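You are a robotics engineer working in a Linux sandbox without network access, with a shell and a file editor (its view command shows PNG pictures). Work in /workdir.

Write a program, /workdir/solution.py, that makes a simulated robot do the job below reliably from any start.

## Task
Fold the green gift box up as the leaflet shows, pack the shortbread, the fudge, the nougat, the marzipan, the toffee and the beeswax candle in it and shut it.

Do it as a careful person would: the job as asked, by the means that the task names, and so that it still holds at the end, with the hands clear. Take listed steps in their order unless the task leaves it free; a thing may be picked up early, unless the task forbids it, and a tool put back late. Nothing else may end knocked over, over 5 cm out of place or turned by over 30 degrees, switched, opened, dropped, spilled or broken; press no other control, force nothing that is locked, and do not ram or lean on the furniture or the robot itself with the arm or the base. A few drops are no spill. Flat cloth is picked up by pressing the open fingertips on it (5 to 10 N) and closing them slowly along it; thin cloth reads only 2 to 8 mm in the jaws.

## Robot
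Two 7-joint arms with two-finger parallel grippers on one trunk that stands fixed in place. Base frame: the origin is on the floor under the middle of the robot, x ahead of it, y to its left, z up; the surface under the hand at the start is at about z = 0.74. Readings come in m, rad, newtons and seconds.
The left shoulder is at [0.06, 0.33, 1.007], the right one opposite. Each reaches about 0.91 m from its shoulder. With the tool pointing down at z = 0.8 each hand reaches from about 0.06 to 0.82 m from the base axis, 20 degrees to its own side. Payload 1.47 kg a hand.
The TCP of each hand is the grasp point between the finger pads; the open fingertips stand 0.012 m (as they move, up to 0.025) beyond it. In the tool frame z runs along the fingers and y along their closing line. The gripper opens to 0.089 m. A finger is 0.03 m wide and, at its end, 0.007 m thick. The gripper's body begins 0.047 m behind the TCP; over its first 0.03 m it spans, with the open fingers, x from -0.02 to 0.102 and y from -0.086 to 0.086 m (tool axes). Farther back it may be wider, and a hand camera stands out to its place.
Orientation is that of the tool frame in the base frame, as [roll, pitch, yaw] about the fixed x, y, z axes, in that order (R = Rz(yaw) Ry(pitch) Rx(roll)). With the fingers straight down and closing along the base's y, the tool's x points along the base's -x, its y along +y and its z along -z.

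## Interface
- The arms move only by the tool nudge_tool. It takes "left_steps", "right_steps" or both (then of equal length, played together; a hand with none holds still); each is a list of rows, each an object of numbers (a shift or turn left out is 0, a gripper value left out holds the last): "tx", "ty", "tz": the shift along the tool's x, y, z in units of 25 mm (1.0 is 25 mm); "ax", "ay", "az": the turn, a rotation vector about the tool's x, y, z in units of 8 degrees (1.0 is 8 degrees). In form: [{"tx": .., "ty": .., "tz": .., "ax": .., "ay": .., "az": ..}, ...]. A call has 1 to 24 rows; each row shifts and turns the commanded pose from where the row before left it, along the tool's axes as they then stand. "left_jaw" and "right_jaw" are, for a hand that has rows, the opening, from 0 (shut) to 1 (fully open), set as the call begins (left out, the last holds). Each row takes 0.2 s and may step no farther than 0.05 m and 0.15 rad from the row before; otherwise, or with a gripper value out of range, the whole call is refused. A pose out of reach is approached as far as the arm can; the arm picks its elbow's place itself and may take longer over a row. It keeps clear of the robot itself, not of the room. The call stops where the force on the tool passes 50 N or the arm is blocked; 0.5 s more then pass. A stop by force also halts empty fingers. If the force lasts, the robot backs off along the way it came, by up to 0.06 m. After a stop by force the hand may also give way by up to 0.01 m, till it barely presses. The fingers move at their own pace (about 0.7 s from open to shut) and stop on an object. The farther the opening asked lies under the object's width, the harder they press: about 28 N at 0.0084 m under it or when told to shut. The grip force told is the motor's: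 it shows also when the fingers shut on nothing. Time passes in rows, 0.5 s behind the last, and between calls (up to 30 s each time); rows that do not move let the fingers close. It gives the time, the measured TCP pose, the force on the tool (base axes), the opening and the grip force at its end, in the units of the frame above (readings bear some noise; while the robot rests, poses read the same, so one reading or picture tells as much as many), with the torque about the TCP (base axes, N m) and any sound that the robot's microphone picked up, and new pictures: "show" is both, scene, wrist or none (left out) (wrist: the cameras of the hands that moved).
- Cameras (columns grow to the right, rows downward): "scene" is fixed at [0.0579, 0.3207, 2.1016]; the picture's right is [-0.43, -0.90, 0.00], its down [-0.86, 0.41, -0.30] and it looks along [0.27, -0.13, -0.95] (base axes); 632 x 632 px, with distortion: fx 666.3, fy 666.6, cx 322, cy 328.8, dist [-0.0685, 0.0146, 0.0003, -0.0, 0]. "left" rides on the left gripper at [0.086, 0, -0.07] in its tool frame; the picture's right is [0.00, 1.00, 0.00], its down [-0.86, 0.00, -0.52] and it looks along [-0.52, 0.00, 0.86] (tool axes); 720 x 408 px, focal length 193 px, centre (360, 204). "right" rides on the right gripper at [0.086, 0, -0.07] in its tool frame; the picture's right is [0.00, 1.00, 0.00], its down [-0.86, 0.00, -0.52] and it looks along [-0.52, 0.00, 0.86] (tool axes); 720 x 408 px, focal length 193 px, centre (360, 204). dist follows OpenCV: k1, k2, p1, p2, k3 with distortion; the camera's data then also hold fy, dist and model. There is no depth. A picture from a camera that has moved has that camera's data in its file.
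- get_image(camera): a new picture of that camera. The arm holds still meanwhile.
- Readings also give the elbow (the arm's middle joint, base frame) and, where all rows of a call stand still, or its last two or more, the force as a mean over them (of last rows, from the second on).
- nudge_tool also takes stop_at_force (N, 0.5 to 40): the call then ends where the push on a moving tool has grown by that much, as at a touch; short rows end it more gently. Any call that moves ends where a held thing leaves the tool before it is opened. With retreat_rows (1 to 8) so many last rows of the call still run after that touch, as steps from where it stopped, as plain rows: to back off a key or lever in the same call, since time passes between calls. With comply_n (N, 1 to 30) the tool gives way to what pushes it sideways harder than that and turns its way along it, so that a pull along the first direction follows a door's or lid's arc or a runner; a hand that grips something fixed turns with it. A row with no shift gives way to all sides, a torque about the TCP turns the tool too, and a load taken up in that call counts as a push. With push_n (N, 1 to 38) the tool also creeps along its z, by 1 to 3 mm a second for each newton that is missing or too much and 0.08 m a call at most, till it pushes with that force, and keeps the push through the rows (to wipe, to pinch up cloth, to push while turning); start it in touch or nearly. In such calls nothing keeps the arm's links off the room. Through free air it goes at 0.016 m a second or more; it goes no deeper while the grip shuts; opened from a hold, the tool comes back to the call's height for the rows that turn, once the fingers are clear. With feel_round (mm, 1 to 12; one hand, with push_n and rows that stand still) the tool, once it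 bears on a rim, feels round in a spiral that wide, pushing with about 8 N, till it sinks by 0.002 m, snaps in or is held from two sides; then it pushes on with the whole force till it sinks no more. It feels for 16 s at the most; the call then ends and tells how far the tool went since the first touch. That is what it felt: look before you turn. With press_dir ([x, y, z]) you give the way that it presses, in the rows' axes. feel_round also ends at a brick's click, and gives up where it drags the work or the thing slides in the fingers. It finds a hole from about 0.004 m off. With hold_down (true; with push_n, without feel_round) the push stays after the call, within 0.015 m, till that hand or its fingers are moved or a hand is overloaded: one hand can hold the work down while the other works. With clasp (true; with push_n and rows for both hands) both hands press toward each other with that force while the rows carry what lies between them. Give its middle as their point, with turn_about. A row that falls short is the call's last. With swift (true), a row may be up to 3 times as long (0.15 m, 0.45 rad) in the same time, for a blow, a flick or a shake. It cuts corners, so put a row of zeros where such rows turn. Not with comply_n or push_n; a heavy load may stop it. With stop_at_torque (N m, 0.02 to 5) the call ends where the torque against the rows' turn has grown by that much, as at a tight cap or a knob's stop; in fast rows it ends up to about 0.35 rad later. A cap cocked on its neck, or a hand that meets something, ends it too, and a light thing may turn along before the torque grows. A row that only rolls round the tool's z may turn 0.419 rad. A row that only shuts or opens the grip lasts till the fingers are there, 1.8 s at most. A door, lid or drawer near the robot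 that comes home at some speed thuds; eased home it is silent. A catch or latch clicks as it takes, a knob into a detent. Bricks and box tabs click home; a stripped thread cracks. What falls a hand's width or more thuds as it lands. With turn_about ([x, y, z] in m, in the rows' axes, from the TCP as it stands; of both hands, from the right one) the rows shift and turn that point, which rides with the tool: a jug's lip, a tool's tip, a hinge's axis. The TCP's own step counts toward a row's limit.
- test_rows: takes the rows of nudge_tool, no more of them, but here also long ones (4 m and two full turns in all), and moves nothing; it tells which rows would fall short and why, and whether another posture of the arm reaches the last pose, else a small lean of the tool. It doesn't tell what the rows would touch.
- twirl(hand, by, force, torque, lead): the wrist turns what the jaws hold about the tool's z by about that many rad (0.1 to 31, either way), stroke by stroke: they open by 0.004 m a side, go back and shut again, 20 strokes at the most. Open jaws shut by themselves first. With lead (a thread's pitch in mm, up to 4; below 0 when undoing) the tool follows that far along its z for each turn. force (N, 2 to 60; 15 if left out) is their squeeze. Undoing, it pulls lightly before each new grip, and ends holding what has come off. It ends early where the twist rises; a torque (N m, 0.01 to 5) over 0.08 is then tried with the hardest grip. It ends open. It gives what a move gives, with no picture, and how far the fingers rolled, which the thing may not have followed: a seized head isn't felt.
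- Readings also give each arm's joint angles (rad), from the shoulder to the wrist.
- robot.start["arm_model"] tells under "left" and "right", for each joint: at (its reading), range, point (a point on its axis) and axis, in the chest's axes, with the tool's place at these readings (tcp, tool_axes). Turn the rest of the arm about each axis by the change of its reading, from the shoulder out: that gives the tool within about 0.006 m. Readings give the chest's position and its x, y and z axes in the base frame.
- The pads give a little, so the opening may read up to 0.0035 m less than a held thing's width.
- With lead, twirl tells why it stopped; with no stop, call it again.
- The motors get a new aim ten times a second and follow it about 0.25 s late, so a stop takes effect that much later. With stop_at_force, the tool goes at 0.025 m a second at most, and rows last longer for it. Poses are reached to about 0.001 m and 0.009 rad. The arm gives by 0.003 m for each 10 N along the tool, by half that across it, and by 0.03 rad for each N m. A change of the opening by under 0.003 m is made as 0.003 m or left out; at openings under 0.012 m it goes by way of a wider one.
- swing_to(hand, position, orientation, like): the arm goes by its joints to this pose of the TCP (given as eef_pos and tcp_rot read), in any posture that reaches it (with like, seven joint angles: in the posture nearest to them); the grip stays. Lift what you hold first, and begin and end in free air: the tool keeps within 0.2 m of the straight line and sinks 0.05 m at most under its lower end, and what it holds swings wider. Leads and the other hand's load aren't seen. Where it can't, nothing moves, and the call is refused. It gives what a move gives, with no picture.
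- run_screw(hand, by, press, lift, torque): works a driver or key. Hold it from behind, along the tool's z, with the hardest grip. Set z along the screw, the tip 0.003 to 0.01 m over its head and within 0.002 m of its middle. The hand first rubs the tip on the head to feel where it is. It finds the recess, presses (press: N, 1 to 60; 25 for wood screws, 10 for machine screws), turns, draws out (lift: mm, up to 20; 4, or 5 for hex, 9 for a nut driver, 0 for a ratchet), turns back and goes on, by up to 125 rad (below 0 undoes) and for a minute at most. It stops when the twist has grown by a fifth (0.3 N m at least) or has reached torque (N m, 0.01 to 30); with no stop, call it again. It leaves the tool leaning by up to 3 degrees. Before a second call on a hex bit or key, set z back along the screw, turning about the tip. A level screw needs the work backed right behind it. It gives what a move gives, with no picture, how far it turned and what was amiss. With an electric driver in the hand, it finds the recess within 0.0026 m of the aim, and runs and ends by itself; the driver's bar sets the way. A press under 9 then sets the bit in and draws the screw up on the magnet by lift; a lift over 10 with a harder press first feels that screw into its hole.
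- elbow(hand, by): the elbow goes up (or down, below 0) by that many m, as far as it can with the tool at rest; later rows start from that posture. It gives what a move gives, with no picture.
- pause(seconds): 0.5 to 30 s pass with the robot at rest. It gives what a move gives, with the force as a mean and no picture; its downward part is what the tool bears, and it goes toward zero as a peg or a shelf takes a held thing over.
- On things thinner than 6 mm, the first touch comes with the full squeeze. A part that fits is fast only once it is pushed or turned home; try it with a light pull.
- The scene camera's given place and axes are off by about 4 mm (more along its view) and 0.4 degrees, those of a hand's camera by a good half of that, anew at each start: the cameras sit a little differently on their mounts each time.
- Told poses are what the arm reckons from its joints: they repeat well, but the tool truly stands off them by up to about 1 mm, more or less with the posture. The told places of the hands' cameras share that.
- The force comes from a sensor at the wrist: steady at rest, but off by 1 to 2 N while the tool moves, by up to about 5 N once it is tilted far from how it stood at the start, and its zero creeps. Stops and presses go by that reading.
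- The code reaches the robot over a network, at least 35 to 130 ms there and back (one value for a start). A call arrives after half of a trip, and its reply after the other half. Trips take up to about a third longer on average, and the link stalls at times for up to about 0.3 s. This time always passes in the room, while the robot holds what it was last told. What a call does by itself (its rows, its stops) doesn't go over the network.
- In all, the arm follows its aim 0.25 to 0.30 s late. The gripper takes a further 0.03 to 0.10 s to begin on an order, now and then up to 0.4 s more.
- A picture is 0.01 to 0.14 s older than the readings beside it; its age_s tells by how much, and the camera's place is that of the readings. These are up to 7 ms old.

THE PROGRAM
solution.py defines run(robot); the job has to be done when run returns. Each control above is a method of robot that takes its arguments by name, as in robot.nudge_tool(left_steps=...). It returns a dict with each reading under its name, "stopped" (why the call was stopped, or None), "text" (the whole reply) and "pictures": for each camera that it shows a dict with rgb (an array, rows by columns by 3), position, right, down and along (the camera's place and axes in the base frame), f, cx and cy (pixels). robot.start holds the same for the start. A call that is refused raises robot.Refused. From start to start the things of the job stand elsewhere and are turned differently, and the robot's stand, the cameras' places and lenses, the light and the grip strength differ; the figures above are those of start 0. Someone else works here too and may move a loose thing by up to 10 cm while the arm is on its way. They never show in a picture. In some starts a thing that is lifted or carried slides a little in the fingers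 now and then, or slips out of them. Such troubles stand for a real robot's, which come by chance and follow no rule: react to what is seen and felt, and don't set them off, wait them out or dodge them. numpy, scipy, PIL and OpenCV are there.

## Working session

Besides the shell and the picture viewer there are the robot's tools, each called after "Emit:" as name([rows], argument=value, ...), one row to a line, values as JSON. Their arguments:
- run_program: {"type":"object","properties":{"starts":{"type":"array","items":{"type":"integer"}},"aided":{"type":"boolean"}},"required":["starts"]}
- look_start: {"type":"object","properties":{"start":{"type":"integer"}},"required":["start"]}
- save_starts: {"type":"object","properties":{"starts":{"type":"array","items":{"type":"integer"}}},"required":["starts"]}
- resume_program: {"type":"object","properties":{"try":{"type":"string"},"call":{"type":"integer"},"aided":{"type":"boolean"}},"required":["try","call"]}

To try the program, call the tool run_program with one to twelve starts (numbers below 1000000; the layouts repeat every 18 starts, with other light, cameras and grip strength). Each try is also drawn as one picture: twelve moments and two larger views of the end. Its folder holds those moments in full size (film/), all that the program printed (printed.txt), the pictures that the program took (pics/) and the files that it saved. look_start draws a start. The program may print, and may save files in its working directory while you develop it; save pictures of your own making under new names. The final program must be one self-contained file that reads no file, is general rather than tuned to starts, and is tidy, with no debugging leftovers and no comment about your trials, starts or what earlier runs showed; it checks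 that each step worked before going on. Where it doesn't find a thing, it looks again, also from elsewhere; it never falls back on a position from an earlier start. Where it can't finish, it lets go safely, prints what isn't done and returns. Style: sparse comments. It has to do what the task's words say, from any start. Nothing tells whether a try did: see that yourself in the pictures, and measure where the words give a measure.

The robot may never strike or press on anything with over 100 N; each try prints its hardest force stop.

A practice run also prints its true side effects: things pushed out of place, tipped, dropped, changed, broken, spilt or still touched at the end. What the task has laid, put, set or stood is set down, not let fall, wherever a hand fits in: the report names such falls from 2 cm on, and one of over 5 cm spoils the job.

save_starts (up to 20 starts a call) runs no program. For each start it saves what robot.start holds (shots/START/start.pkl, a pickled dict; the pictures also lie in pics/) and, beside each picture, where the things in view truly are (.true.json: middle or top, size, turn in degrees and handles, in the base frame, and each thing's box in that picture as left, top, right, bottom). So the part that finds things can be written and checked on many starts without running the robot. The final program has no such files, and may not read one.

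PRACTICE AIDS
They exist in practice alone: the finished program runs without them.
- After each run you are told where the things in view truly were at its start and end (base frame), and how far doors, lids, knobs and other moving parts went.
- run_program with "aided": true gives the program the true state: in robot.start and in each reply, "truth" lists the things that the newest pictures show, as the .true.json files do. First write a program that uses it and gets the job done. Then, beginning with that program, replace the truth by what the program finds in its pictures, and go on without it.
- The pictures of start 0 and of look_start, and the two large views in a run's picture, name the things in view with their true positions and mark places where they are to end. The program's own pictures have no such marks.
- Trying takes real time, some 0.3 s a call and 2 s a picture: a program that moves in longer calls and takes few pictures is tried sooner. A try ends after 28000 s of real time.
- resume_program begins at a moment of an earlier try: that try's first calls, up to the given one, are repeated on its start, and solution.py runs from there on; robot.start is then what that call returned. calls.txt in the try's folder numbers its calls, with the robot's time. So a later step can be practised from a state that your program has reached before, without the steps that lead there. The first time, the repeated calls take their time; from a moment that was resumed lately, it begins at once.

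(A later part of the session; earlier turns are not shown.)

```bash
cd /workdir && cat dev/kin3.py dev/rig3.py
```

```text
import numpy as np
import cv2
from scipy.spatial.transform import Rotation as Rot

L, R = 'left', 'right'
OTHER = {L: R, R: L}
D = np.radians
WMAX = 0.0888
GIVE = np.array([0.62, 0.84, 1.3, 1.25, 1.5, 2.3, 0.8]) * 1e-3


def V(*a):
    return np.array(a, float)


def unit(v):
    return v / np.linalg.norm(v)


def rotvec(v):
    return cv2.Rodrigues(np.asarray(v, float))[0]


def logrot(M):
    return Rot.from_matrix(M).as_rotvec()


def rot(axis, deg):
    return rotvec(unit(np.asarray(axis, float)) * D(deg))


def az(deg):
    return V(np.cos(D(deg)), np.sin(D(deg)), 0)


UP = V(0, 0, 1)


def ori(cam, lean=0, to=0):
    """Fingers down, the camera towards azimuth cam, the wrist leaning towards azimuth to."""
    return rot(az(to + 90), lean) @ rot(UP, cam - 180) @ np.diag([-1., 1, -1])


def split(M):
    """An orientation as the lean's rotation vector and the camera's azimuth."""
    axis = np.cross(UP, -M[:, 2])
    lean = axis / (np.linalg.norm(axis) + 1e-12) * np.arccos(np.clip(-M[2, 2], -1, 1))
    x = rotvec(-lean) @ M[:, 0]
    return lean, np.degrees(np.arctan2(x[1], x[0]))


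def tip_ext(w):
    return 0.055 * np.cos(np.arcsin((w / 2 - 0.009) / 0.055)) - 0.0299


TIP = V(0, 0, tip_ext(0))


def segment_gaps(a, b):
    """Gaps between two sets of capsules (start, end, radius)."""
    p, d1, q, d2 = a[0][:, None], (a[1] - a[0])[:, None], b[0][None], (b[1] - b[0])[None]
    r = p - q
    A, E, B = (d1 * d1).sum(-1) + 1e-12, (d2 * d2).sum(-1) + 1e-12, (d1 * d2).sum(-1)
    C, F = (d1 * r).sum(-1), (d2 * r).sum(-1)
    s = np.clip((B * F - C * E) / (A * E - B * B + 1e-15), 0, 1)
    t = np.clip((B * s + F) / E, 0, 1)
    s = np.clip((B * t - C) / A, 0, 1)
    return np.linalg.norm(r + s[..., None] * d1 - t[..., None] * d2, axis=-1) - a[2][:, None] - b[2][None]


class Arm:
    def __init__(self, start, hand):
        m = start['arm_model'][hand]
        C, o = np.array(start['chest axes']).T, np.array(start['chest position'])
        self.side = 1 if hand == R else -1
        self.q0, self.lim = np.array(m['at']), np.array(m['range'])
        self.pt = np.array(m['point']) @ C.T + o
        self.ax = np.array([unit(C @ a) for a in m['axis']])
        self.K = np.array([np.cross(np.eye(3), a) for a in self.ax])
        self.KK = self.K @ self.K
        self.p0 = C @ np.array(m['tcp']) + o
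        self.R0 = Rot.from_matrix(C @ np.array(m['tool_axes']).T).as_matrix()

    def fk(self, q):
        d = (q - self.q0)[:, None, None]
        turn = np.eye(3) + np.sin(d) * self.K + (1 - np.cos(d)) * self.KK
        M, t, P, A = np.eye(3), np.zeros(3), np.empty((7, 3)), np.empty((7, 3))
        for i in range(7):
            P[i], A[i] = M @ self.pt[i] + t, M @ self.ax[i]
            M = M @ turn[i]
            t = P[i] - M @ self.pt[i]
        return M @ self.p0 + t, M @ self.R0, P, A

    def ik(self, pose, q, swivel=None, rounds=30):
        q = np.array(q, float)
        for _ in range(rounds):
            p, M, P, A = self.fk(q)
            e = np.concatenate([pose[0] - p, 0.3 * cv2.Rodrigues(pose[1] @ M.T)[0][:, 0]])
            J = np.vstack([np.cross(A, p - P).T, 0.3 * A.T])
            if swivel is not None:
                J, e = np.vstack([J, 0.3 * np.eye(7)[2]]), np.append(e, 0.3 * (swivel - q[2]))
            if e @ e < 1e-8:
                return q
            d = J.T @ np.linalg.solve(J @ J.T + 1e-4 * np.eye(len(e)), e)
            q += d * min(1, 0.4 / np.abs(d).max())
        return None

    def slack(self, q):
        """Least angle left to a joint limit or to the stretched elbow."""
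        return min((q - self.lim[:, 0]).min(), (self.lim[:, 1] - q).min(), q[3] - 0.62)

    def solve(self, pose, q=None):
        """Joint angles for a pose: with the elbow up, or else as reached from q."""
        d = pose[0] - 0.2 * pose[1][:, 2] - self.pt[1]
        if q is None:
            bearing = np.arctan2(d[1], d[0])
            q = self.ik(pose, [self.side * bearing, 0.3, 0, 1.8, 0, 1.0, self.side * (bearing - D(split(pose[1])[1]))], 0)
        else:
            q = self.ik(pose, q + self.side * np.eye(7)[6] * D(split(self.fk(q)[1])[1] - split(pose[1])[1]))
        if q is not None:
            q[6] = (q[6] + np.pi) % (2 * np.pi) - np.pi
        return q

    def give(self, q, force, torque):
        p, M, P, A = self.fk(q)
        J, z = np.vstack([np.cross(A, p - P).T, A.T]), M[:, 2]
        d = J @ (GIVE * (J.T @ np.r_[force, torque]))
        return d[:3] + 0.00017 * force + 0.00011 * z * (z @ force), d[3:] + 0.029 * torque

    def capsules(self, q, w):
        p, M, P, A = self.fk(q)
        sh, el, wr, fl, z = P[1], P[3], P[5], P[6], M[:, 2]
        up, fore, s2, s4, s6 = (self.side * A[i] for i in (2, 4, 1, 3, 5))
        C = [(sh - 0.25 * UP, sh, 0.06), (sh, sh + 0.075 * s2, 0.057),
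             (sh + 0.07 * s2, sh + 0.07 * s2 + 0.13 * up, 0.055), (sh + 0.14 * up, el, 0.06),
             (el - 0.07 * s4, el + 0.01 * s4, 0.055), (el - 0.07 * s4, wr - 0.24 * fore - 0.05 * s4, 0.052),
             (wr - 0.3 * fore, wr - 0.15 * fore, 0.048), (wr - 0.15 * fore, wr - 0.08 * fore - 0.05 * s6, 0.04),
             (wr - 0.08 * fore - 0.05 * s6, wr - 0.055 * s6, 0.037), (wr - 0.055 * s6, wr + 0.005 * s6, 0.045),
             (wr, fl - 0.097 * z, 0.046), (fl - 0.105 * z, fl - 0.01 * z, 0.043)]
        e = tip_ext(w)
        T = [((0.035, 0, -0.125), (0.09, 0, -0.075), 0.011), ((0.09, 0, -0.072), (0.09, 0, -0.072), 0.021),
             ((-0.033, 0, -0.115), (-0.033, 0, -0.09), 0.024)]
        for s in (-1, 1):
            knuckle = (0, s * (0.042 + 0.37 * w), -0.047 - 0.1 * w)
            T += [((0, s * 0.018, -0.125), (0, s * 0.028, -0.077), 0.034), ((0, s * 0.035, -0.075), knuckle, 0.013),
                  (knuckle, (0, s * (w / 2 + 0.008), e - 0.045), 0.013)]
            T += [((x, s * (w / 2 + 0.005), e - 0.045), (x, s * (w / 2 + 0.003), e - 0.006), 0.006) for x in (-0.009, 0.009)]
        a, b, r = (np.array(x) for x in zip(*C))
        ta, tb, tr = (np.array(x) for x in zip(*T))
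        return np.vstack([a, p + ta @ M.T]), np.vstack([b, p + tb @ M.T]), np.r_[r, tr]


TABLE = 0.74
CARD = 0.003


class Failed(Exception):
    pass


def lowest(M, w=0):
    """The fingertip corner (tool frame) that lies lowest with the tool turned by M."""
    return V(-0.015 * np.clip(M[2, 0] * 20, -1, 1), -(w / 2 + 0.007) * np.clip(M[2, 1] * 20, -1, 1), tip_ext(w))


def raised(pose, dz):
    return pose[0] + dz * UP, pose[1]


class Hands:
    def __init__(self, robot):
        self.robot, self.last = robot, robot.start
        model = robot.start if 'arm_model' in robot.start else START  # DEV
        self.arm = {h: Arm(model, h) for h in (L, R)}
        self.cmd = {h: self.pose(h) for h in (L, R)}
        self.jaw = {h: self.width(h) for h in (L, R)}
        self.zero = {h: np.zeros(6) for h in (L, R)}
        self.fence = []

    def pose(self, h):
        return np.array(self.last[h + '_eef_pos']), Rot.from_euler('xyz', self.last[h + '_tcp_rot']).as_matrix()

    def joints(self, h):
        return np.array(self.last[h + '_joint angles'])

    def width(self, h):
        return self.last[h + '_gripper_width']

    def wrench(self, h):
        return np.r_[self.last[h + '_ft_force'], self.last[h + '_torque']] - self.zero[h]

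    def tare(self, h):
        self.zero[h] = self.zero[h] + self.wrench(h)

    def call(self, control, **args):
        self.last = getattr(self.robot, control)(**args)
        trace(self, control, args)  # DEV
        return self.last

    def wait(self, seconds):
        self.call('pause', seconds=seconds)

    def sync(self, h):
        """Work the commanded pose out from the measured one and the load."""
        p, M = self.pose(h)
        w = self.wrench(h)
        d, r = self.arm[h].give(self.joints(h), w[:3], w[3:])
        self.cmd[h] = p - d, rotvec(-r) @ M

    def loaded(self, h, pose, force, point):
        """The command that holds the tool at pose while force acts on that point of it."""
        q = self.arm[h].ik(pose, self.joints(h))
        d, r = self.arm[h].give(self.joints(h) if q is None else q, force, np.cross(pose[1] @ point, force))
        return pose[0] - d, rotvec(-r) @ pose[1]

    def move(self, paths, step=0.04, jaw=None, show=None, **mode):
        """Lead the hands through lists of poses. Returns why the move was stopped, or None."""
        seq = {h: [self.cmd[h]] for h in paths}
        for i in range(max(map(len, paths.values()))):
            legs = {h: (seq[h][-1], P[min(i, len(P) - 1)]) for h, P in paths.items()}
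            turns = {h: logrot(a[1].T @ b[1]) for h, (a, b) in legs.items()}
            n = int(np.ceil(max(max(np.linalg.norm(b[0] - a[0]) / step, np.linalg.norm(turns[h]) / 0.148, 1e-3)
                                for h, (a, b) in legs.items()) - 1e-6))
            for h, (a, b) in legs.items():
                seq[h] += [(a[0] + (b[0] - a[0]) * k / n, a[1] @ rotvec(turns[h] * k / n)) for k in range(1, n + 1)]
        total = len(seq[h]) - 1
        for h, S in seq.items():
            Q, _ = self.follow(h, S, self.joints(h))
            if Q and self.gap(h, Q, (jaw or {}).get(h, self.jaw[h]), self.state()) < min(0.002, self.gap(h, Q[:1], self.jaw[h], self.state()) - 0.002):
                raise Failed('the arms would meet')
        for first in range(0, total, 24):
            end, args = min(total, first + 24), dict(mode)
            for h, S in seq.items():
                rows = [np.r_[a[1].T @ (b[0] - a[0]) / 0.025, logrot(a[1].T @ b[1]) / D(8)]
                        for a, b in zip(S[first:end], S[first + 1:end + 1])]
                args[h + '_steps'] = [dict(zip(('tx', 'ty', 'tz', 'ax', 'ay', 'az'), map(float, r))) for r in rows]
                if jaw and h in jaw:
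                    self.jaw[h] = jaw[h]
                    args[h + '_jaw'] = float(np.clip(jaw[h] / WMAX, 0, 1))
                self.cmd[h] = S[end]
            if show and end == total:
                args['show'] = show
            stopped = self.call('nudge_tool', **args)['stopped']
            stopped = stopped or ('out of reach' if 'out of reach' in self.last['text'] else None)
            if stopped or 'push_n' in mode:
                for h in seq:
                    self.sync(h)
            if stopped:
                return stopped

    def grip(self, h, w, rows=3):
        self.move({h: [self.cmd[h]] * rows}, jaw={h: w})

    def shifted(self, h, d):
        return self.cmd[h][0] + d, self.cmd[h][1]

    def swing(self, h, pose):
        q = self.arm[h].solve(pose)
        self.call('swing_to', hand=h, position=pose[0].tolist(), like=q.tolist(),
                  orientation=Rot.from_matrix(pose[1]).as_euler('xyz').tolist())
        self.cmd[h] = pose

    def state(self):
        return {h: (self.joints(h), self.cmd[h], self.jaw[h]) for h in (L, R)}

    def follow(self, h, poses, q):
        """The joint angles along a list of poses, and how safely the arm gets through them (1: well)."""
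        arm, Q = self.arm[h], []
        for pose in poses:
            q = arm.ik(pose, q)
            if q is None:
                return None, -9
            Q.append(q)
        return Q, min(min(arm.slack(q) / 0.12, (abs(q[5]) - 0.05) / 0.2) for q in Q)

    def body(self, h, Q, w):
        return tuple(np.concatenate(x) for x in zip(*(self.arm[h].capsules(q, w) for q in Q)))

    def gap(self, h, Q, w, state):
        q, _, wide = state[OTHER[h]]
        return segment_gaps(self.body(h, Q, w), self.body(OTHER[h], [q], wide)).min()

    def room(self, body):
        """How far the arm stays in front of the stands at the back of the table."""
        P, r = np.vstack(body[:2]), np.tile(body[2], 2)
        high = P[:, 2] - TABLE
        gap = 1.0
        for edge, normal, lo, hi in self.fence:
            along = (P - edge) @ np.cross(UP, normal)
            before = (0.36 * high - (P - edge) @ normal) * 0.94
            beside = np.maximum(np.maximum(lo - along, along - hi), high - 0.27)
            gap = min(gap, (np.maximum(before, beside) - r).min())
        return gap

    def rate(self, h, poses, w, state, beat=0):
        """How safe a path is (1: well clear of everything), and the state after it."""
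        Q, score = self.follow(h, poses, state[h][0])
        if score <= beat:
            return score, None
        score = min(score, 1, self.gap(h, Q, w, state) / 0.022, self.room(self.body(h, Q, w)) / 0.004)
        return score, {**state, h: (Q[-1], poses[-1], w)}

    def legs(self, start, goal, floor):
        """The straight ways between two poses, turning either way round, with the fingertips above floor."""
        (la, ca), (lb, cb) = split(start[1]), split(goal[1])
        a, b = (np.maximum(p + M @ TIP, V(-9, -9, TABLE + floor)) for p, M in (start, goal))
        short = (cb - ca + 180) % 360 - 180
        for turn in (short, short - np.copysign(360, short)):
            n = int(np.ceil(max(np.linalg.norm(b - a) / 0.04, np.hypot(D(turn), np.linalg.norm(lb - la)) / 0.142, 1)))
            turns = [(t, rotvec(la + t * (lb - la)) @ ori(ca + t * turn)) for t in np.linspace(0, 1, n + 1)]
            yield [(a + t * (b - a) - M @ TIP, M) for t, M in turns]

    def park(self, h):
        return V(0.36, 0.53 if h == L else -0.25, 0.93), ori(70 if h == L else -40)

    def route(self, h, goal, w, floor, state):
        """The best free way to a pose: its score, its poses and the state after it."""
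        start = state[h][1]
        mid = (start[0] + goal[0]) / 2
        away = V(-0.04, 0.08 if h == L else -0.08, 0.03)
        vias = [(mid + d, M) for d in (away, 2 * away, V(0.06, away[1], 0.06)) for M in (goal[1], start[1])]
        best = 0, None, None
        for via in [None] + vias + [self.park(h)]:
            if via is None:
                ways = self.legs(start, goal, floor)
            else:
                ways = (a + b for a in self.legs(start, via, floor) for b in self.legs(via, goal, floor))
            for way in ways:
                score, after = self.rate(h, way + [goal], w, state, best[0])
                if score > best[0]:
                    best = score, way + [goal], after
                if best[0] >= 0.7:
                    return best
        return best

    def plan(self, goals, floor, lifting=None):
        """Free ways for a list of (hand, pose, jaw), in either order; a hand may first make way."""
        first = goals[0][0]
        aside = lambda h: [(h, self.park(h), self.jaw[h])]
        orders = [goals, goals[::-1], aside(OTHER[first]) + goals] if len(goals) > 1 else [goals]
        if len(goals) == 1 and self.wrench(OTHER[first])[2] < 10:
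            orders.append(aside(OTHER[first]) + goals)
        best, now = (0, None, None), self.state()
        if lifting:
            h = lifting[0]
            pose = raised(self.pose(h), 0.06)
            now[h] = self.arm[h].ik(pose, now[h][0]), pose, 0
        for order in orders:
            state, total, moves = now, 1, []
            for h, goal, w in order:
                score, way, state = self.route(h, goal, w, floor, state)
                total = min(total, score)
                moves.append((h, way, w))
                if total <= best[0]:
                    break
            if total > best[0]:
                best = total, moves, state
            if best[0] >= 0.7:
                break
        return best

    def travel(self, moves, show=None):
        for h, way, w in moves:
            if self.move({h: way}, step=0.045, jaw={h: w}, show=show):
                raise Failed(f'the {h} hand was stopped on its way')
            (p, M), goal = self.pose(h), way[-1]
            if np.linalg.norm(p - goal[0]) > 0.002 or np.linalg.norm(logrot(M @ goal[1].T)) > 0.015:
                note('resync', np.round((p - goal[0]) * 1000, 1), np.round(logrot(M @ goal[1].T), 3))  # DEV
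                self.cmd[h] = p, M
                self.move({h: [goal]}, show=show)
            self.tare(h)

    def reach(self, h, goal, w, floor=0.085, show=None):
        _, moves, _ = self.plan([(h, goal, w)], floor)
        if not moves:
            raise Failed(f'no free way for the {h} hand')
        self.travel(moves, show)
```

```bash
cd /workdir && cat dev/fold3.py dev/dbg3.py
```

```text
HALF_U, HALF_V = 0.0965, 0.0768
MOST = 135


def radial(out, deg):
    return az(out) * np.cos(D(deg)) + UP * np.sin(D(deg))


class Job:
    def __init__(self, robot):
        self.g = Hands(robot)
        self.centre, self.axes = None, None
        self.held = None

    def P(self, p, M, point=TIP):
        """The TCP pose that puts a point of the tool at p; p and M are in the box's frame."""
        M = self.axes @ M
        return self.centre + self.axes @ np.asarray(p, float) - M @ point, M

    def at(self, h, point=TIP):
        p, M = self.g.pose(h)
        return self.axes.T @ (p + M @ point - self.centre)

    def force(self, h):
        return self.axes.T @ self.g.wrench(h)[:3]

    def fence_off(self):
        u, corner = self.axes[:, 0], max((self.centre + self.axes @ V(0.1455, v, 0) for v in (-0.13, 0.25)), key=lambda p: p[0])
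        self.g.fence = [(self.centre + 0.155 * u, u, -0.15, 0.33), (corner + V(0.02, 0, 0), V(1, 0, 0), -1, 1)]

    def stance(self, spot, M):
        pose = self.P(V(*spot, CARD), M, lowest(M))
        return [raised(pose, 0.06), pose]

    def stances(self, h, spots):
        to = 90 if h == L else 270
        turns = [ori(to + cam, lean, to + off) for lean in (25, 33) for cam, off in
                 ((0, 0), (0, -35), (0, 35), (60, -35), (-60, 35), (60, 0), (-60, 0), (90, -70), (-90, 70))]
        return [(spot, M) for M in turns for spot in spots]

    def glance(self, h, poses, w):
        """A quick rating of some poses by themselves, and the room that the arm takes up in them."""
        g = self.g
        q = g.arm[h].solve(poses[0], g.joints(h))
        Q, score = (None, -9) if q is None else g.follow(h, poses, q)
        if score <= 0:
            return score, None
        body = g.body(h, Q, w)
        return min(score, g.room(body) / 0.004, 1), body

    def arrange(self, ways, spots, floor=0.085):
        """Choose among ways (hand, jaw, key poses, detail, cost), go there and hold the box down with the other hand."""
        g, stances, pairs = self.g, {}, []
        for h in {OTHER[way[0]] for way in ways}:
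            options = [(s, 0.15 + 0.002 * i) for i, s in enumerate(self.stances(h, spots[h]))]
            if self.held and self.held[0] == h and self.held[1] in spots[h]:
                options.append((self.held[1:], 0))
            stances[h] = [(s, cost) + self.glance(h, self.stance(*s)[1:], 0) for s, cost in options]
        for way in ways:
            score, body = self.glance(way[0], way[2], way[1])
            for s, cost, steady, other in stances[OTHER[way[0]]]:
                if min(score, steady) > 0:
                    pairs.append((min(score, steady, segment_gaps(body, other).min() / 0.025) - cost - way[4], cost, way, s))
        best = -9, None
        for hope, cost, way, s in sorted(pairs, key=lambda x: -x[0])[:25]:
            if hope < best[0] + 0.1:
                break
            h, w, keys = way[:3]
            stance = self.stance(*s)
            goals = [(h, keys[0], w)] if cost == 0 else [(OTHER[h], stance[0], 0), (h, keys[0], w)]
            score, moves, state = g.plan(goals, floor, self.held if cost else None)
            for hand, poses, jaw in [(OTHER[h], stance, 0)] * (cost > 0) + [(h, keys, w)]:
                if score > 0:
                    more, state = g.rate(hand, poses, jaw, state)
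                    score = min(score, more)
            if score > 0.15 and score - cost - way[4] > best[0]:
                best = score - cost - way[4], way, s, cost, moves, score
        if best[1] is None:
            raise Failed('the arms cannot reach this fold')
        _, way, (spot, M), cost, moves, score = best
        note(f'arrange {way[0]} score {score:.2f} cost {way[4]:.2f} {cost:.2f} moves {len(moves)} hold {spot} {np.round(split(M)[1])} {np.round(np.degrees(split(M)[0]))}')  # DEV
        if cost:
            self.let_go()
        g.travel(moves)
        if cost:
            self.hold(OTHER[way[0]], spot, M)
        return way[0], way[3]

    def hold(self, h, spot, M, force=33):
        g, pose = self.g, self.stance(spot, M)[1]
        g.move({h: [raised(pose, 0.006)]})
        g.tare(h)
        g.move({h: [pose, g.loaded(h, pose, force * UP, lowest(M))]}, step=0.005)
        self.rep(h, 'hold', lowest(M))  # DEV
        for _ in range(3):
            lack = force - g.wrench(h)[2]
            if abs(lack) < 3:
                self.held = h, spot, M
                return
            g.move({h: [g.loaded(h, g.cmd[h], lack * UP, lowest(M))]}, step=0.005)
            self.rep(h, 'hold', lowest(M))  # DEV
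        raise Failed('the box cannot be held down')

    def let_go(self):
        if self.held:
            h, self.held = self.held[0], None
            pose = self.g.pose(h)
            self.g.move({h: [pose, raised(pose, 0.004), raised(pose, 0.06)]})

    def flap_turn(self, out, cam, skew, tilt):
        return rot(az(out), skew) @ ori(cam, tilt, out)

    def pad(self, M, out, w):
        return V(lowest(M)[0], np.sign(M[:, 1] @ az(out)) * w / 2, tip_ext(w))

    def lift_edge(self, h, hinge, out, length, M, force, w=0.055):
        """Bear on a flap's cut edge with one pad and take it up along its arc. Returns where its crease was felt."""
        g, o, rest = self.g, az(out), 0
        inward = lambda a: (M.T @ -radial(out, a)).tolist()
        for attempt in range(4):
            tip = self.pad(M, out, w)
            pad = tip - V(0, 0, length * np.sin(D(rest)))
            p = hinge + o * (length * np.cos(D(rest)) + 0.004)
            g.move({h: [self.P(hinge + o * (length + 0.004) + 0.005 * UP, M, tip)]})
            g.tare(h)
            p[2] = -0.0006
            g.move({h: [self.P(p, M, tip), self.P(p - 0.007 * o, M, tip)]}, step=0.003)
            self.rep(h, 'in', pad)  # DEV
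            g.move({h: [g.shifted(h, 0.0003 * k * UP) for k in range(1, 4)]}, push_n=force + 1, press_dir=inward(rest))
            self.rep(h, 'in', pad)  # DEV
            if not rest:
                hinge = hinge + o * (o @ (self.at(h, pad) - hinge) - length + 0.002)
            for a1, rows in ((42, 5), (72, 3)):
                d = self.at(h, pad) - hinge
                a0 = np.degrees(np.arctan2(d[2], o @ d))
                load = lambda a: self.axes @ (radial(out, a) * force - radial(out, a + 90) * 4 * np.clip((a - rest) / 15, 0, 1))
                arc = [g.loaded(h, self.P(hinge + length * radial(out, a), M, pad), load(a), pad)[0] for a in np.linspace(a0, a1, rows + 1)]
                g.move({h: [g.shifted(h, x - arc[0]) for x in arc[1:]]}, push_n=force, press_dir=inward((a0 + a1) / 2 - 5))
                self.rep(h, f'a{a1}', pad)  # DEV
                if self.force(h) @ radial(out, a1) < 0.2 * force:
                    break
                a0 = a1
            p = self.at(h, tip)
            clear = V(*p[:2], length + 0.012)
            g.move({h: [self.P(p, M, tip), self.P(clear + 0.01 * o, M, tip), self.P(hinge + o * (length + 0.004) + clear[2] * UP, M, tip)]}, step=0.015, show=SHOW)
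            self.rep(h, 'off', pad)  # DEV
            if a0 == 72:
                return hinge
            rest = max(rest, 3, 0.6 * (a0 - 8))
        raise Failed('a flap does not come up')

    def over_pose(self, hinge, out, cam, skew, a, r):
        M = self.flap_turn(out, cam, skew, np.interp(a, (40, 120, 140, 170), (3, 25, 25, 8)))
        back = V(lowest(M)[0], -np.sign(M[:, 1] @ az(out)) * 0.007, TIP[2])
        return self.P(hinge + 0.0015 * UP + r * radial(out, a) + 0.0015 * radial(out, a - 90), M, back)

    def flap(self, hands, hinge, out, length, spots, most, dwell, r, floor=0.085):
        """Fold a flat flap up and well over, so that it stays about upright."""
        ways = []
        for skew in (0, 12, -12, 24, -24):
            for h in hands:
                for cam in (out + 90, out - 90):
                    M = self.flap_turn(out, cam, skew, 5)
                    pad, edge = self.pad(M, out, 0.055), hinge + az(out) * (length + 0.004)
                    keys = [self.P(edge + 0.06 * UP, M, pad), self.P(edge, M, pad), self.P(hinge + length * radial(out, 80), M, pad),
                            self.over_pose(hinge, out, cam, skew, 90, r), self.over_pose(hinge, out, cam, skew, most, r)]
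                    ways.append((h, 0.055, keys, (cam, skew), abs(skew) / 60 + 0.02 * (az(cam)[1] > 0) * (h == R) + 0.02 * (az(cam)[1] < 0) * (h == L)))
        h, (cam, skew) = self.arrange(ways, spots, floor)
        g = self.g
        hinge = self.lift_edge(h, hinge, out, length, self.flap_turn(out, cam, skew, 5), 15)
        M, p = self.flap_turn(out, cam, skew, 3), hinge + az(out) * (length + 0.008)
        g.move({h: [self.P(p + (length + 0.011) * UP, M)] * 2 + [self.P(p + 0.012 * UP, M, V(lowest(M)[0], 0, TIP[2]))]}, jaw={h: 0}, step=0.02)
        g.move({h: [self.over_pose(hinge, out, cam, skew, a, r) for a in np.linspace(30, most, 8)]}, step=0.012, show=SHOW)
        self.rep(h, 'over')  # DEV
        if dwell > 1:
            self.squash(h, hinge, out, cam, skew, length)
        g.wait(dwell)
        back = [self.over_pose(hinge, out, cam, skew, a, r) for a in np.linspace(most - 20, 62, 5)]
        g.move({h: back + [raised(back[-1], 0.045)]}, step=0.015, show=SHOW)
        self.rep(h, 'rel')  # DEV
        return h, cam

    def squash(self, h, hinge, out, cam, skew, length):
        g, M = self.g, self.flap_turn(out, cam, skew, 14)
        at = lambda a, r, n: self.P(hinge + 0.0015 * UP + r * length / 0.049 * radial(out, a) + n * radial(out, a - 90), M, lowest(M))
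        g.move({h: [at(135, 0.032, 0.003), at(150, 0.038, 0.0015), at(160, 0.04, 0.0015), at(169, 0.04, 0.0015)]}, step=0.005, show=SHOW)
        self.rep(h, 'squash', lowest(M))  # DEV

    def side(self, s):
        h = L if s > 0 else R
        spots = {L: [(0.045, 0.02), (0.0, 0.05)], R: [(-0.035, -0.02), (0.0, -0.05)]}
        return self.flap([h], V(s * HALF_U, s * 0.005, 0), 90 - 90 * s, 0.049, spots, MOST, 2, 0.033)

    def drag(self, h, p, M, shift):
        """Pinch an upright wall at p and slide the box over the table."""
        g, w = self.g, 0.04
        self.let_go()
        g.reach(h, self.P(p + 0.04 * UP, M), w)
        g.move({h: [self.P(p, M)]}, step=0.02)
        g.grip(h, 0)
        self.rep(h, 'pinch')  # DEV
        g.move({h: [self.P(p + shift, M)]}, step=0.012)
        g.grip(h, w)
        self.centre = self.centre + self.axes @ shift
        g.move({h: [self.P(p + 0.04 * UP, M)]}, show=SHOW)

    def ear_pose(self, su, sv, M, a):
        e = V(-su * np.sin(D(a)), sv * np.cos(D(a)), 0)
        n = V(-su * np.cos(D(a)), -sv * np.sin(D(a)), 0)
        stand = 0.0015 + 0.015 * abs(M[:, 0] @ n) + 0.007 * abs(M[:, 1] @ n) + max(0, -0.022 * M[:, 2] @ n)
        slant = np.interp(a, (-58, -35), (0.004, 0))
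        z = np.interp(a, (40, 100), (0.007, 0.019)) + (M @ (TIP - lowest(M)))[2]
        return self.P(V(su * HALF_U, sv * 0.0733, z) + 0.04 * e - (stand + slant) * n, M)

    def ear(self, su, sv):
        """Sweep an ear round; low down, so that the side does not give way instead."""
        ways, out = [], 90 - 90 * su
        for h in (L, R):
            own = 90 if h == L else 270
            for to in (out + su * sv * t for t in (0, 35, 70, -30)):
                for cam, lean in [(own + t, 10) for t in (0, 45, -45, 90, -90)] + [(to + t, 20) for t in (180, 0, 150, 210)]:
                    M = ori(cam, lean, to)
                    keys = [self.ear_pose(su, sv, M, a) for a in (-58, 0, 60, 163)]
                    cost = lean / 200 + 0.05 * (1 - az(cam) @ az(own)) + 0.1 * (1 - az(to) @ az(out + su * sv * 15))
                    ways.append((h, 0, [raised(keys[0], 0.06)] + keys, M, cost))
        spots = {L: [(0.0, 0.05), (0.045, 0.02), (0.04, 0.15)], R: [(0.0, -0.05), (-0.035, -0.02), (0.0, -0.1)]}
        h, M = self.arrange(ways, spots)
        note('ear', su, sv, np.round(split(M)[1]), np.round(np.degrees(split(M)[0])))  # DEV
        self.g.move({h: [self.ear_pose(su, sv, M, -58)]}, step=0.025)
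        self.g.move({h: [self.ear_pose(su, sv, M, a) for a in np.linspace(-58, 20, 5)]}, step=0.018, show=SHOW)  # DEV
        self.rep(h, 'ear20')  # DEV
        self.g.move({h: [self.ear_pose(su, sv, M, a) for a in np.linspace(20, 163, 8)]}, step=0.018, show=SHOW)
        self.rep(h, 'ear')  # DEV
        back = [self.ear_pose(su, sv, M, a) for a in (140, 115, 90, 72)]
        self.g.move({h: back + [raised(back[-1], 0.06)]}, step=0.02, show=SHOW)
        self.rep(h, 'rel')  # DEV

    def front(self):
        g, spots = self.g, {L: [(0.0, 0.05)]}
        self.flap([R], V(0, -0.128, 0), 270, 0.05, spots, 140, 0.5, 0.033)
        top = lambda a: V(0, -HALF_V, 0.0015) + 0.0515 * radial(270, a)
        ways = []
        for skew in (0, -10, -20):
            for cam in (0, 180):
                turn = lambda tilt: self.flap_turn(270, cam, skew, tilt)
                keys = [self.P(top(0) + d * radial(270, 75), turn(15)) for d in (0.07, 0.025)] + [self.P(V(0, -0.06, 0.03), turn(0))]
                ways.append((R, 0.045, keys, (cam, skew), abs(skew) / 60))
        _, (cam, skew) = self.arrange(ways, spots)
        turn = lambda tilt: self.flap_turn(270, cam, skew, tilt)
        g.move({R: [self.P(top(0) + 0.025 * radial(270, 75), turn(15))]}, step=0.02)
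        g.grip(R, 0)
        self.rep(R, 'pinch')  # DEV
        for A in ((10, 25, 40), (55, 70), (80, 91)):
            g.move({R: [self.P(top(a) + 0.025 * radial(270, 75 + a / 6), turn(15 - a / 6)) for a in A]}, step=0.008, show=SHOW)
            self.rep(R, f'raise {A[-1]}')  # DEV
        g.wait(2)
        g.move({R: [g.cmd[R], self.P(V(0, -0.095, 0.08), turn(0)), self.P(V(0, -0.105, 0.115), turn(0))]}, jaw={R: 0.05}, step=0.012, show=SHOW)
        self.rep(R, 'released')  # DEV
        self.front_turn = turn


import pickle, time
np.set_printoptions(precision=3, suppress=True, linewidth=200)
START = {'arm_model': {'left': {'at': [1.31353, -0.47002, -0.92607, 2.16508, -0.3845, 1.29189, -2.58256], 'range': [[-3.05433, 3.05433], [-2.02458, 2.05949], [-3.05433, 3.05433], [-0.05236, 3.15905], [-3.05433, 3.05433], [-1.65806, 3.10669], [-3.05433, 3.05433]], 'point': [[0.06, 0.33, 0.0], [0.06, 0.33, 0.0], [0.0262, 0.4583, 0.2612], [0.074, 0.4418, 0.2755], [0.3862, 0.283, 0.2509], [0.3862, 0.283, 0.2509], [0.4509, 0.2428, 0.154]], 'axis': [[0.0, 0.0, -1.0], [0.9671, 0.2544, 0.0], [0.1152, -0.438, -0.8915], [0.3998, 0.8421, -0.362], [-0.818, 0.506, 0.2736], [0.5258, 0.8506, -0.0014], [-0.0008, 0.0021, 1.0]], 'slides': [False, False, False, False, False, False, False], 'tcp': [0.451, 0.2425, 0.0042], 'tool_axes': [[-1.0, -0.0054, -0.0008], [-0.0054, 1.0, -0.0022], [0.0008, -0.0021, -1.0]]}, 'right': {'at': [2.09317, -0.77493, -1.48126, 1.78634, -0.77615, 1.47917, -2.40489], 'range': [[-3.05433, 3.05433], [-2.02458, 2.05949], [-3.05433, 3.05433], [-0.05236, 3.15905], [-3.05433, 3.05433], [-1.65806, 3.10669], [-3.05433, 3.05433]], 'point': [[0.06, -0.33, 0.0], [0.06, -0.33, 0.0], [0.1623, -0.5077, 0.2093], [0.2059, -0.4787, 0.2126], [0.4987, -0.2862, 0.2364], [0.4987, -0.2862,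 0.2364], [0.555, -0.2352, 0.1394]], 'axis': [[0.0, 0.0, 1.0], [-0.8667, -0.4989, 0.0], [0.3491, -0.6064, 0.7144], [-0.4325, 0.5721, 0.6969], [0.7374, 0.6692, -0.0916], [-0.6721, 0.7405, -0.001], [0.0006, -0.0008, -1.0]], 'slides': [False, False, False, False, False, False, False], 'tcp': [0.5551, -0.2354, -0.0104], 'tool_axes': [[-1.0, -0.0003, -0.0006], [-0.0003, 1.0, -0.0008], [0.0006, -0.0008, -1.0]]}}, 'chest axes': [[1.0, 0.0, 0.0], [0.0, 1.0, 0.0], [0.0, 0.0, 1.0]], 'chest position': [-0.0001, -0.0001, 1.0068]}
SHOW = 'wrist'
_f = open('log.txt', 'w')
TRUTH = {}


def note(*a):
    _f.write(' '.join(str(x) for x in a) + '\n'); _f.flush()


CALLS = [0]
HIST = []


def trace(g, control, args):
    o = g.last; CALLS[0] += 1
    for t in o.get('truth', []) or []: TRUTH[t['name']] = t
    for l in o['text'].split('\n'):
        if l.strip() and not l.startswith(('clock', 'left_', 'right_', 'chest', 'stopped in', 'left joints', 'right joints')) and 'stops so far' not in l: note('   |', l[:220])
    if o['stopped']: note('   stopped:', o['stopped'][:150])
    HIST.append((control, {k: v for k, v in args.items() if 'steps' not in k}, [h for h in (L, R) if h + '_steps' in args], {k: v for k, v in o.items() if k not in ('pictures', 'text')})); pickle.dump(HIST, open('hist.pkl', 'wb'))
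    c = [g.arm[h].capsules(g.joints(h), g.width(h)) for h in (L, R)]
    gap = segment_gaps(*c).min()
    if gap < 0.015: note(f'   GAP {gap:.3f}')


def angles(o):
    return ' '.join(f"{''.join(w[0] for w in t['name'][15:].split()) if t['name'][15:] not in ('lid','tuck') else t['name'][15:]}={t['now']:.0f}" for t in o.get('truth', []) or [] if t['name'].startswith('green gift box ') and 'now' in t and abs(t['now']) > 0.5)


def _rep(s, h, tag='', point=TIP):
    g = s.g
    note(f"#{CALLS[0]} {tag} t={g.last['clock']} {h[0]} p={np.round(s.at(h, point) * 1000, 1)} F={np.round(s.force(h), 1)} ", angles(g.last))


def _true(s, fresh=True):
    if getattr(s.g.robot, 'dry', False) is True and s.centre is not None: return
    for t in s.g.last.get('truth', []) or []: TRUTH[t['name']] = t
    b = TRUTH['green gift box']
    c = V(*b['centre'][:2], TABLE)
    if b['centre'][2] > 0.75:
        w = TRUTH['green gift box back wall']; c = V(*w['centre'][:2], TABLE) - 0.1009 * az(b['yaw'] + 90)
    if s.centre is not None: note('box moved', np.round(s.axes.T @ (c - s.centre) * 1000, 1), b['yaw'], b['tilt'], b['centre'])
    s.centre, s.axes = c, rot(UP, b['yaw'])


Job.rep = _rep
Job.true = _true


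def resumed(robot, held=None):
    j = Job(robot); g = j.g
    for c in ('scene', L, R):
        for t in robot.get_image(camera=c).get('truth', []): TRUTH[t['name']] = t
    j.true()
    for h in (L, R): g.sync(h)
    if held:
        h = held[0]; j.held = h, held[1], j.axes.T @ g.cmd[h][1]; g.jaw[h] = 0
    return j
```

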